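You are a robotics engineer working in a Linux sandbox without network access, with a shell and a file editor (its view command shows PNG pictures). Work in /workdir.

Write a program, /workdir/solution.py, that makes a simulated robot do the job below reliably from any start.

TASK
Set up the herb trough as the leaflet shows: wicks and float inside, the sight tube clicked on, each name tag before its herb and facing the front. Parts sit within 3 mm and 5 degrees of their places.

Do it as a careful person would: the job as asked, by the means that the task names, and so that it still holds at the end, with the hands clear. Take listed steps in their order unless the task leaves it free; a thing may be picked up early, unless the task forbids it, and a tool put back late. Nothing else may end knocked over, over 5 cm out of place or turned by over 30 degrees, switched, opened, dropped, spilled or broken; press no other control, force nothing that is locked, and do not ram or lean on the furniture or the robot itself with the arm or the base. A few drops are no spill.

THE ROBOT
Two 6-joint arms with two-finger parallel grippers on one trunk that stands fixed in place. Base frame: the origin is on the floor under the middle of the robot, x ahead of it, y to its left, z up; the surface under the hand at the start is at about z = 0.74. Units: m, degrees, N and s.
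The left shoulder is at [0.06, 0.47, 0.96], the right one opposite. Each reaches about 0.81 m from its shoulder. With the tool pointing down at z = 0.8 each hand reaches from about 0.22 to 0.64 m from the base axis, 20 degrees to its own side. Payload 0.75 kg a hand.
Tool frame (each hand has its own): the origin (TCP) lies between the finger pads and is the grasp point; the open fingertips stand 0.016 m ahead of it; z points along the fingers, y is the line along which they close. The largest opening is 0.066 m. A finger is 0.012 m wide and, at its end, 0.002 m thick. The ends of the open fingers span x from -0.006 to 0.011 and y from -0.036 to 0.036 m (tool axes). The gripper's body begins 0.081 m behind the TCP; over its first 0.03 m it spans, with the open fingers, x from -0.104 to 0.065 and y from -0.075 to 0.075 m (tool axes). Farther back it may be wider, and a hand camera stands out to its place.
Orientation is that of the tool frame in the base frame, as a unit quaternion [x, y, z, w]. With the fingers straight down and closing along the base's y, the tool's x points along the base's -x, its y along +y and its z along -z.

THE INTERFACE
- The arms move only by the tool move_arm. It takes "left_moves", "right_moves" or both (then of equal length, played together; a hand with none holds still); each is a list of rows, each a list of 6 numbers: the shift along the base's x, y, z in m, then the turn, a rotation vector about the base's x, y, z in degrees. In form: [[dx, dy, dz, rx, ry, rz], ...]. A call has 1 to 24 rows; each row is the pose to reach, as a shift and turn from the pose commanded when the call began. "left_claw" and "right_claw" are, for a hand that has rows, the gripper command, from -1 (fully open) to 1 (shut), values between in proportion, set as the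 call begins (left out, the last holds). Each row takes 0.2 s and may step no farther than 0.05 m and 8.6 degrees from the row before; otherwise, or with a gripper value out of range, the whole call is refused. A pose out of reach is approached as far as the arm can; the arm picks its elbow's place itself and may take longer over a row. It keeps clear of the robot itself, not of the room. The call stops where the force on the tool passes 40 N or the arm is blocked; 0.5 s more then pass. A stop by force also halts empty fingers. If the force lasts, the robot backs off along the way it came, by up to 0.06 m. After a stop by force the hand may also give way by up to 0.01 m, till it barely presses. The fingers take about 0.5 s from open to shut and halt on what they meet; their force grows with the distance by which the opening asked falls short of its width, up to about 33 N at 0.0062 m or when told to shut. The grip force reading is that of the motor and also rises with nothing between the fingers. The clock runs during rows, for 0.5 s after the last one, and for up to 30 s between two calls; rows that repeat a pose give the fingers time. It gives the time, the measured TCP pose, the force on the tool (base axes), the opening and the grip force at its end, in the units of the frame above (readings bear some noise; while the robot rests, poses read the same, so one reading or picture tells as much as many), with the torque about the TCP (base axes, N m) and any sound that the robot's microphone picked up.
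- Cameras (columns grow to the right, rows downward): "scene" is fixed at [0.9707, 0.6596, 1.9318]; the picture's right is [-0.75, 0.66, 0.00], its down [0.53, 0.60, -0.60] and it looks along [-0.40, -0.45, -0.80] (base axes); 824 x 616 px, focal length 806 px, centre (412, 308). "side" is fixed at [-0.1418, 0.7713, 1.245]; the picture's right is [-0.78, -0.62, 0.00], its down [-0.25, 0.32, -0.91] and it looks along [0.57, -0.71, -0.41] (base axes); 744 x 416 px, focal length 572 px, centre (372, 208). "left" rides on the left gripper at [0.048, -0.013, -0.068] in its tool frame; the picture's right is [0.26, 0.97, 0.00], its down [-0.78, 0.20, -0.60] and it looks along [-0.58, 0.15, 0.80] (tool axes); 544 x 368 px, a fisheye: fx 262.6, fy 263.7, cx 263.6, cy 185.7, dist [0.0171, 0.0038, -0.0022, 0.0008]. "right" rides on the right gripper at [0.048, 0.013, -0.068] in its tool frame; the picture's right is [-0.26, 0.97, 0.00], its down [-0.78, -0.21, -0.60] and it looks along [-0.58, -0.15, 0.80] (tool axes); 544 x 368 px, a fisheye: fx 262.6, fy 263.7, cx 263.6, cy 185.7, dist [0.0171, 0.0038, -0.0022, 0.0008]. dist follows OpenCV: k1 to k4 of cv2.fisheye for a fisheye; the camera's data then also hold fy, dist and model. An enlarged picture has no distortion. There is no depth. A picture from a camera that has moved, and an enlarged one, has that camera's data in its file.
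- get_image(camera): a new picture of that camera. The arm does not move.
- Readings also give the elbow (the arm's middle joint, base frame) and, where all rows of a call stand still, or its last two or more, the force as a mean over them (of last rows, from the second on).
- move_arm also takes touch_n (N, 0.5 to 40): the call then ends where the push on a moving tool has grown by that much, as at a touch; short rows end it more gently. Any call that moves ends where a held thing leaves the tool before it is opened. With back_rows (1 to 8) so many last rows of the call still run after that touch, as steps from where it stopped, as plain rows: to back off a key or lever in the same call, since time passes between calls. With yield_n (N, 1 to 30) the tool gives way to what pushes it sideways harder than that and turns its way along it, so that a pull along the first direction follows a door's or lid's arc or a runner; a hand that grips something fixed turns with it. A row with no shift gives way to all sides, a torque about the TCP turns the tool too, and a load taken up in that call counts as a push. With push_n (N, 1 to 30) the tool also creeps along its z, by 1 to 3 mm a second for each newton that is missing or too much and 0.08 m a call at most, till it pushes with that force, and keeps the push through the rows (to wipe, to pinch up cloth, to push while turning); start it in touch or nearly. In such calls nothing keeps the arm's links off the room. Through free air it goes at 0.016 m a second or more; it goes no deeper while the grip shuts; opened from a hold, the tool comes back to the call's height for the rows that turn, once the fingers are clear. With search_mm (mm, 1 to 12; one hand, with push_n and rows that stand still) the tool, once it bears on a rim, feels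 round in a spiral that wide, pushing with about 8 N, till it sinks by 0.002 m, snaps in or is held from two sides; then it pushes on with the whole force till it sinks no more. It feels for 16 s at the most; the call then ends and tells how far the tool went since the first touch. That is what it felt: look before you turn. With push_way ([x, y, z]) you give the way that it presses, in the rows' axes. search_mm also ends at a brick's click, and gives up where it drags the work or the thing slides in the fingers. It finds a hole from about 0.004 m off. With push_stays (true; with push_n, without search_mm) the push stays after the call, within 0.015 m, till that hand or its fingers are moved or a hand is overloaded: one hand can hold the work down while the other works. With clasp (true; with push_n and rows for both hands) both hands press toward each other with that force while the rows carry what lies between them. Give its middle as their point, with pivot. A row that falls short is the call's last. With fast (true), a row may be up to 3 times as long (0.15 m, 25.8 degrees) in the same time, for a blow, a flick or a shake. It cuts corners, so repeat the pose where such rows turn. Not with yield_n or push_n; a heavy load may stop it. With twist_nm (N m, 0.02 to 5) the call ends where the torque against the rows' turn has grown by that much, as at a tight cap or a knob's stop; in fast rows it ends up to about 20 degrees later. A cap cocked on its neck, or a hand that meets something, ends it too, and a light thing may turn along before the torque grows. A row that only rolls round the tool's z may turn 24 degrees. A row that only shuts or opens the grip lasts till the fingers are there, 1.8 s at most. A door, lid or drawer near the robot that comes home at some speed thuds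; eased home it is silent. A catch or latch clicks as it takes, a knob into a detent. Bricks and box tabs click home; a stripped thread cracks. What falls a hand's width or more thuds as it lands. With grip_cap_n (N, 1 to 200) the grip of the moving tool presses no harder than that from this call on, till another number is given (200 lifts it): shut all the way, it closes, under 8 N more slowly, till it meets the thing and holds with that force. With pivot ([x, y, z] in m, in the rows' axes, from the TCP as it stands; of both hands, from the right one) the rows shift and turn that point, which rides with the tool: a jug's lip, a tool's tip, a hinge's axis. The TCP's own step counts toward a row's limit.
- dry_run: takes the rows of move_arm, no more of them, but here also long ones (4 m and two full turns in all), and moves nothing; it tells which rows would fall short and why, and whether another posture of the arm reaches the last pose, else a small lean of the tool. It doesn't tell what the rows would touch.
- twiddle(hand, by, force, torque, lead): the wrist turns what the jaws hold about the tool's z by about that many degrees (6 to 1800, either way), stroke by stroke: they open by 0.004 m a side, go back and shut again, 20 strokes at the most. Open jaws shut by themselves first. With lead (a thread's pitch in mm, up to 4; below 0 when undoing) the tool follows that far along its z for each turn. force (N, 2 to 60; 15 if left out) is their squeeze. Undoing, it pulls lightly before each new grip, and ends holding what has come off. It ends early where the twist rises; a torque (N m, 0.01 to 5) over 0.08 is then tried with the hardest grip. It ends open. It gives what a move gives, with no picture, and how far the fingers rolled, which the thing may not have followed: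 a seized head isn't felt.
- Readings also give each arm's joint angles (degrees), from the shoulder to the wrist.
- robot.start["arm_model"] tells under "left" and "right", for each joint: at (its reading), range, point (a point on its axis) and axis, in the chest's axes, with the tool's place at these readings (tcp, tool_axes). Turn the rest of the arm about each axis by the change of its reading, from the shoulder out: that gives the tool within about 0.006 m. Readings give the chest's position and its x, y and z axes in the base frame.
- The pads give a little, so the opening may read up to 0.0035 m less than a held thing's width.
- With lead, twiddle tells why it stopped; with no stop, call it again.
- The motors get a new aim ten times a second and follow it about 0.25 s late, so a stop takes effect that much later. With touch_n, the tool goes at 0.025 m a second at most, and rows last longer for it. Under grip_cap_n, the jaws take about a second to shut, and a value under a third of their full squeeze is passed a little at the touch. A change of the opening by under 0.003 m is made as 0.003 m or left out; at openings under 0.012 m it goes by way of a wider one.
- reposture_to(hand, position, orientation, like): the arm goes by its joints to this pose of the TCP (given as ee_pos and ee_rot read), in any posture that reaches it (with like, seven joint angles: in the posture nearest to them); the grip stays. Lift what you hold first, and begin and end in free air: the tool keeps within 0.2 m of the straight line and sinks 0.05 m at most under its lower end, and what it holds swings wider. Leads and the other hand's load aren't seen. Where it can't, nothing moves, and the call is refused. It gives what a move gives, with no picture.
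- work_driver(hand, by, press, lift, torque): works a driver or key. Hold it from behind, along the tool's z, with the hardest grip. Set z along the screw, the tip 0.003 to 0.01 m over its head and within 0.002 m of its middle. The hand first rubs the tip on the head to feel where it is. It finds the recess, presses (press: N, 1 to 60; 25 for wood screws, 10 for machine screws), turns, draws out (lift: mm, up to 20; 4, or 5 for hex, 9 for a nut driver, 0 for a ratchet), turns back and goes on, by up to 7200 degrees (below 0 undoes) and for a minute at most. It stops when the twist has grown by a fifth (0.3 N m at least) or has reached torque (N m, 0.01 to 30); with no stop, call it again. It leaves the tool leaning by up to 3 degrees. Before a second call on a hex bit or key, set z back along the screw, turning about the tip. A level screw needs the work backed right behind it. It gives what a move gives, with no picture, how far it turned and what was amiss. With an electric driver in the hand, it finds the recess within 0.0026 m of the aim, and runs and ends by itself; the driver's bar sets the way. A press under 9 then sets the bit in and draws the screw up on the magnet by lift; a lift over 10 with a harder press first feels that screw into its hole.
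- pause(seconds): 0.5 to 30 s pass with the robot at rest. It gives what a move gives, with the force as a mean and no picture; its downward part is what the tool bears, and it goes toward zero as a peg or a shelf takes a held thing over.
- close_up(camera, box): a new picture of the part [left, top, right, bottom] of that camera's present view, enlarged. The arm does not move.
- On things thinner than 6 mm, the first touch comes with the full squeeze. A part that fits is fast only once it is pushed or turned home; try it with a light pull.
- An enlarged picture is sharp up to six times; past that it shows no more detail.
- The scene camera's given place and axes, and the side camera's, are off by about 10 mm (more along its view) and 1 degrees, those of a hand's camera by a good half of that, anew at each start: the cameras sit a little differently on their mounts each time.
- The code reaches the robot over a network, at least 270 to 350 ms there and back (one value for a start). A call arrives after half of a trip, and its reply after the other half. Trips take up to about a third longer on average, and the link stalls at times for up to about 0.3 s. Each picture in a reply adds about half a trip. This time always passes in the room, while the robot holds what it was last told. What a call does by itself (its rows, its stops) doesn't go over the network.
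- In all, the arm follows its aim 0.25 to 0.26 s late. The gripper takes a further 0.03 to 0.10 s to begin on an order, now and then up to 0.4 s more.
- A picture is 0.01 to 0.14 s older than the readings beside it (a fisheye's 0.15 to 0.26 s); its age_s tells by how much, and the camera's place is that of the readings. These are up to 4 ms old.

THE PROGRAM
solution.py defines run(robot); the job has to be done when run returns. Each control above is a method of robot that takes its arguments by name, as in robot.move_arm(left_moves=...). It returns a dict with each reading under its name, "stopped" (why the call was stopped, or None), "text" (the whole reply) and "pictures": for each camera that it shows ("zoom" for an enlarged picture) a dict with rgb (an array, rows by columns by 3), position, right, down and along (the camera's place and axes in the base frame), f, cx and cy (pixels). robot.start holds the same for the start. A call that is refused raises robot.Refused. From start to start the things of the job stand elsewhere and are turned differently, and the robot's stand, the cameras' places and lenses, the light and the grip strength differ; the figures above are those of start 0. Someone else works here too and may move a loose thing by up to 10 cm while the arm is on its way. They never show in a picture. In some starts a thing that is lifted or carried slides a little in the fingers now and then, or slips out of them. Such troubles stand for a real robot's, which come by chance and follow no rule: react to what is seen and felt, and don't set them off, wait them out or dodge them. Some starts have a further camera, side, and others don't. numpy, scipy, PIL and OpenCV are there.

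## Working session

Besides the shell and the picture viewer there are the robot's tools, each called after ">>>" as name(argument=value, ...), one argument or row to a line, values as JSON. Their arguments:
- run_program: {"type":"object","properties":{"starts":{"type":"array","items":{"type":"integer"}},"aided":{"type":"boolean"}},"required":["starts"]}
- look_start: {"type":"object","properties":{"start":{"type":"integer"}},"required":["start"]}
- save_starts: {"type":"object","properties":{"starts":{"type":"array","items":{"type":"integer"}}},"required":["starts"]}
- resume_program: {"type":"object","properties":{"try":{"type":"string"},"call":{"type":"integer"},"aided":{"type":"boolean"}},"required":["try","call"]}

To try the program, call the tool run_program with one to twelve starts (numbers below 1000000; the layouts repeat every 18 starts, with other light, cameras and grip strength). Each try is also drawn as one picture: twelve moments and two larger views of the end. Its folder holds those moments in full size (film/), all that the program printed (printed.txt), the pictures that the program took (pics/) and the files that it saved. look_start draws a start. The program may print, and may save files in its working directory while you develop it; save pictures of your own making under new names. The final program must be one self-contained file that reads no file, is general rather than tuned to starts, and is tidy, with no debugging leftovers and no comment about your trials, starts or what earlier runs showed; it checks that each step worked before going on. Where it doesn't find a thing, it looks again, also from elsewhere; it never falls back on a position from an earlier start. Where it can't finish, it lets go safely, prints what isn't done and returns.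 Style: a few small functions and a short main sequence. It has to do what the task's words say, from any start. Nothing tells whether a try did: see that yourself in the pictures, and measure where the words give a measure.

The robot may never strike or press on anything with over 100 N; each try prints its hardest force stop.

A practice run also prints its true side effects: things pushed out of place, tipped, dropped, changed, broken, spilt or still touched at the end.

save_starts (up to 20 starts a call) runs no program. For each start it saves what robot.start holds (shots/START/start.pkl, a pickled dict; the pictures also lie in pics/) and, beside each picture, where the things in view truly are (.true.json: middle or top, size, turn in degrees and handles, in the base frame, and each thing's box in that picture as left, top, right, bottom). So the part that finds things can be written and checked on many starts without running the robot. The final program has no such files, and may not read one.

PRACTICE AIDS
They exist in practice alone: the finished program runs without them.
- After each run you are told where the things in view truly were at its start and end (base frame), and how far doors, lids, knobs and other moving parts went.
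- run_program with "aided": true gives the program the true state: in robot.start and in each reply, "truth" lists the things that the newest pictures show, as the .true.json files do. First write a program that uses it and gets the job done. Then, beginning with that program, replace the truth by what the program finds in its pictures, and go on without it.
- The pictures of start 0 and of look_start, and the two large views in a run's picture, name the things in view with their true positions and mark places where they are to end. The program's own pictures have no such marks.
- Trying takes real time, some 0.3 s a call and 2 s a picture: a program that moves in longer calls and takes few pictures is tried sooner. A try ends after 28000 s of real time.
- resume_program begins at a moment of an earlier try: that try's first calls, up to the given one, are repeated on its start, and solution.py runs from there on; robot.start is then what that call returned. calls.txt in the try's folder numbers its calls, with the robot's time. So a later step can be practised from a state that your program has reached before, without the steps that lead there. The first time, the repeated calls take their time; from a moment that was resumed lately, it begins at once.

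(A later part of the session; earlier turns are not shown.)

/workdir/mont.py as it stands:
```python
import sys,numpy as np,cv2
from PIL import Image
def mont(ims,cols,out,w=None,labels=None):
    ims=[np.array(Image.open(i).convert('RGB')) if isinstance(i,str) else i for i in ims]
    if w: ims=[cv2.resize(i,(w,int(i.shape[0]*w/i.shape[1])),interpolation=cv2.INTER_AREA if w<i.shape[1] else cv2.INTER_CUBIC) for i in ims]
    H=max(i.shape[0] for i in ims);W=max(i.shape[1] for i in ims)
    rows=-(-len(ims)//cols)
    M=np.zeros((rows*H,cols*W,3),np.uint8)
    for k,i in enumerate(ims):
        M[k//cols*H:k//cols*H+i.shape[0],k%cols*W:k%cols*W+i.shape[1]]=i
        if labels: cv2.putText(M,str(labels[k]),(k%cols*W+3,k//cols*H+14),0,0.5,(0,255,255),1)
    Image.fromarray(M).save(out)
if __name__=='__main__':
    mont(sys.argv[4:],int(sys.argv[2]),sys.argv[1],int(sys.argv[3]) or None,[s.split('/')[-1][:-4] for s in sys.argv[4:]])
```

```bash
cd /workdir && for d in runs/010_start0 runs/010_start3 runs/010_start8 runs/011_start12 runs/011_start7; do echo $d; awk '/plan deck/{f=1} /plan sight/{f=0} f' $d/log.txt | head -24 | cut -c1-130 | grep -v "confirm trough"; done
```

```text
runs/010_start0
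#176 318s plan deck 1.7 [('l', 31, 10, [0.492, -0.009, 0.801])] cpu 24
#179 328s   confirm deck 0.99 (0.5 0.1 0.4|-0.0 0.0 0.2)
#183 334s   grip gap 29.8 32.2
#185 336s   hold deck 0.91 (-1.2 -0.6 -1.5|1.1 0.5 0.0)
#187 341s   hold deck 0.94 (-0.3 -0.1 0.1|-0.1 -0.2 -0.4)
#189 343s   hold deck 0.97 (0.0 -0.0 0.0|-0.0 0.0 -0.0)
#197 353s   above (1.5 -0.0 36.1|0.0 -0.2 0.1) [ 7. -6. -3.] 
#198 355s   down (1.0 -0.8 31.2|-0.3 -0.3 -0.1) [ 3. -2.  1.] 
#199 357s   down (1.3 -1.8 6.2|-0.5 -0.8 -0.3) [-1.  2.  6.] 
#203 362s   confirm deck 0.80 (2.1 -2.0 0.2|-0.2 0.0 0.2)
runs/010_start3
#146 278s plan deck 1.3 [('l', 31, 26, [0.434, -0.015, 0.801])] cpu 23
#149 286s   confirm deck 0.98 (0.2 0.1 -0.2|-0.1 0.1 0.2)
#154 294s   grip gap 29.7 32.6
#156 296s   hold deck 0.96 (0.1 -0.3 0.1|-0.1 -0.0 0.1)
#158 301s   hold deck 0.92 (0.2 0.0 -0.3|0.3 0.3 0.2)
#160 303s   hold deck 0.92 (0.0 -0.0 -0.1|0.1 -0.1 0.0)
#164 308s   above (-0.3 0.1 36.2|0.0 0.5 -0.1) [-2.  3. -2.] 
#165 310s   down (-0.1 -0.3 27.1|0.2 0.5 -0.3) [ 0. -0.  1.] 
#166 312s   down (0.6 0.8 -4.6|0.6 0.3 -0.2) [-3.  7.  4.] 
#170 318s   confirm deck 0.49 (-0.9 0.4 -0.8|-0.2 0.4 -0.5)
runs/010_start8
#184 327s plan deck 1.8 [('l', 31, 15, [0.445, -0.056, 0.801])] cpu 23
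#187 336s   confirm deck 0.96 (0.5 -0.1 0.2|-0.1 0.0 0.1)
#190 342s   grip gap 29.5 30.1
#192 344s   hold deck 0.93 (1.0 0.1 -1.1|0.5 0.6 0.1)
#194 348s   hold deck 0.95 (0.1 0.1 0.2|-0.1 -0.1 -0.0)
#196 350s   hold deck 0.95 (0.0 -0.0 0.1|-0.0 0.0 0.0)
#200 355s   above (0.2 -0.1 36.1|-0.1 0.0 0.1) [ 3. -4. -0.] 
#201 357s   down (-1.3 1.2 26.2|-0.1 0.0 -0.2) [ 1. -2.  1.] 
#202 359s   down (-0.3 -1.6 12.5|-1.2 -0.9 -0.3) [-1.  0.  9.] 
#206 364s   confirm deck 0.42 (1.0 -1.5 0.3|0.0 -0.0 0.5)
runs/011_start12
#188 347s plan deck 2.2 [('l', 31, 30, [0.545, -0.023, 0.798])] cpu 26
#191 357s   confirm deck 1 0.99 (0.4 -0.6 0.1|-0.1 0.0 0.1)
#196 365s   grip gap 30.0 26.4
#198 367s   hold deck 1 0.91 (-0.4 0.1 -0.2|0.2 -0.5 -0.2)
#200 372s   hold deck 1 0.83 (0.0 0.1 0.1|0.0 0.0 -0.1)
#202 374s   hold deck 1 0.83 (-0.0 -0.0 0.0|-0.0 -0.1 -0.0)
#209 383s   above (0.8 0.1 39.3|0.2 -0.0 0.1) [ 2. -2. -2.]
#213 387s   down (1.2 0.2 24.8|0.3 0.1 0.3) [-2.  2. -4.] -6.8 -0.5 0.8 3.8
#217 397s   down (-0.5 1.1 8.4|0.4 0.5 0.4) [ 1. -2.  0.] -0.9 1.6 -3.5
#218 398s   above (-0.6 0.0 9.4|0.2 0.2 0.0) [-7.  6. -2.]
#221 401s   down (0.8 -1.1 -0.7|-0.1 -0.1 -0.0) [ 5. -6.  6.] -0.9 0.1 1.9
#225 407s   confirm deck 1 0.90 (1.7 -0.0 -0.8|-0.1 0.1 0.3)
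#225 407s   holds deck (-0.2 1.7 -0.8|-0.1 -0.1 0.3)
#225 407s   holds deck (-0.2 1.7 -0.8|-0.1 -0.1 0.3)
runs/011_start7
#205 399s plan deck 2.0 [('l', 31, 25, [0.495, -0.053, 0.799])] cpu 28
#208 409s   confirm deck 1 0.98 (0.1 0.3 0.0|0.2 -0.0 0.0)
#216 421s   grip gap 29.7 28.9
#218 423s   hold deck 1 0.95 (0.5 -0.5 -0.3|-0.1 0.3 -0.3)
#221 430s   hold deck 1 0.95 (0.4 -0.1 -0.2|-0.1 0.3 0.0)
#223 432s   hold deck 1 0.95 (0.0 -0.0 0.1|-0.1 -0.0 -0.0)
#231 442s   above (-0.0 -0.1 38.9|-0.1 0.1 0.3) [ 1. -1. -1.]
#237 450s   down (0.7 0.3 12.5|-0.2 0.1 0.6) [-11.  14.  -0.] 0.7 2.0 2.8 1.7 -4.3 0.4
#240 454s   above (0.1 -0.1 10.6|0.0 -0.2 -0.2) [-2.  3. -1.]
#242 457s   down (1.0 0.1 6.2|0.1 -0.4 -0.1) [-6.  6.  3.] 2.1 4.8
#244 464s   down (2.4 -1.4 4.8|-0.3 -1.0 -0.1) [-7. 10.  4.] 3.9
#246 471s   down (5.9 -3.2 6.0|-0.8 -1.9 0.7) [-1.  0.  5.] 4.4
#248 473s   hold deck 1 0.95 (0.6 0.2 0.8|-0.3 -2.0 0.7)
#250 474s   hold deck 1 0.95 (0.0 0.0 0.3|-0.3 -0.1 0.0)
#252 478s   above (-0.4 0.2 37.4|0.1 0.2 0.2) [ 4. -5. -5.]
#256 482s   down (1.5 -1.5 24.8|-0.2 0.0 0.6) [-6.  7.  2.] -2.8 -1.6 0.9 3.6
#259 491s   down (2.7 1.8 16.8|0.2 0.1 1.2) [-4.  6. -0.] 2.1 4.3
#261 497s   down (4.2 1.5 16.3|0.1 -0.5 0.8) [ 6. -8.  6.] 3.6
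#263 499s   hold deck 1 0.95 (-1.4 -0.2 0.2|0.6 -2.8 -1.1)
#265 501s   hold deck 1 0.94 (-0.1 -0.0 -0.3|0.3 -0.3 0.0)
#266 503s   above (0.0 0.2 37.1|-0.0 0.1 0.2) [ 1. -3.  1.]
#269 506s   down (1.3 -1.5 32.8|-0.6 -0.3 0.3) [-4.  5. -3.] -1.5 -7.3 7.2
#275 518s   down (3.9 -2.3 11.5|-0.8 -0.8 0.5) [-12.  14.  -0.] -2.0 0.6 -0.6 -4.7 0.1
#280 525s   above (-0.6 -0.3 10.5|-0.1 0.2 0.1) [ 2. -3. -5.]
```

```bash
cd /workdir && python3 - <<'E'
from mont import *
import glob
fs=[]
for d in ('010_start0','011_start12','011_start7'):
    g=sorted(glob.glob(f'runs/{d}/dbg/*_deck.jpg'));fs+=[g[0],[x for x in g if 'hold' in x][2]]
mont(fs,3,'v/a.png',440,[f[5:] for f in fs])
E
```

```text
Traceback (most recent call last):
  File "<stdin>", line 5, in <module>
IndexError: list index out of range
```

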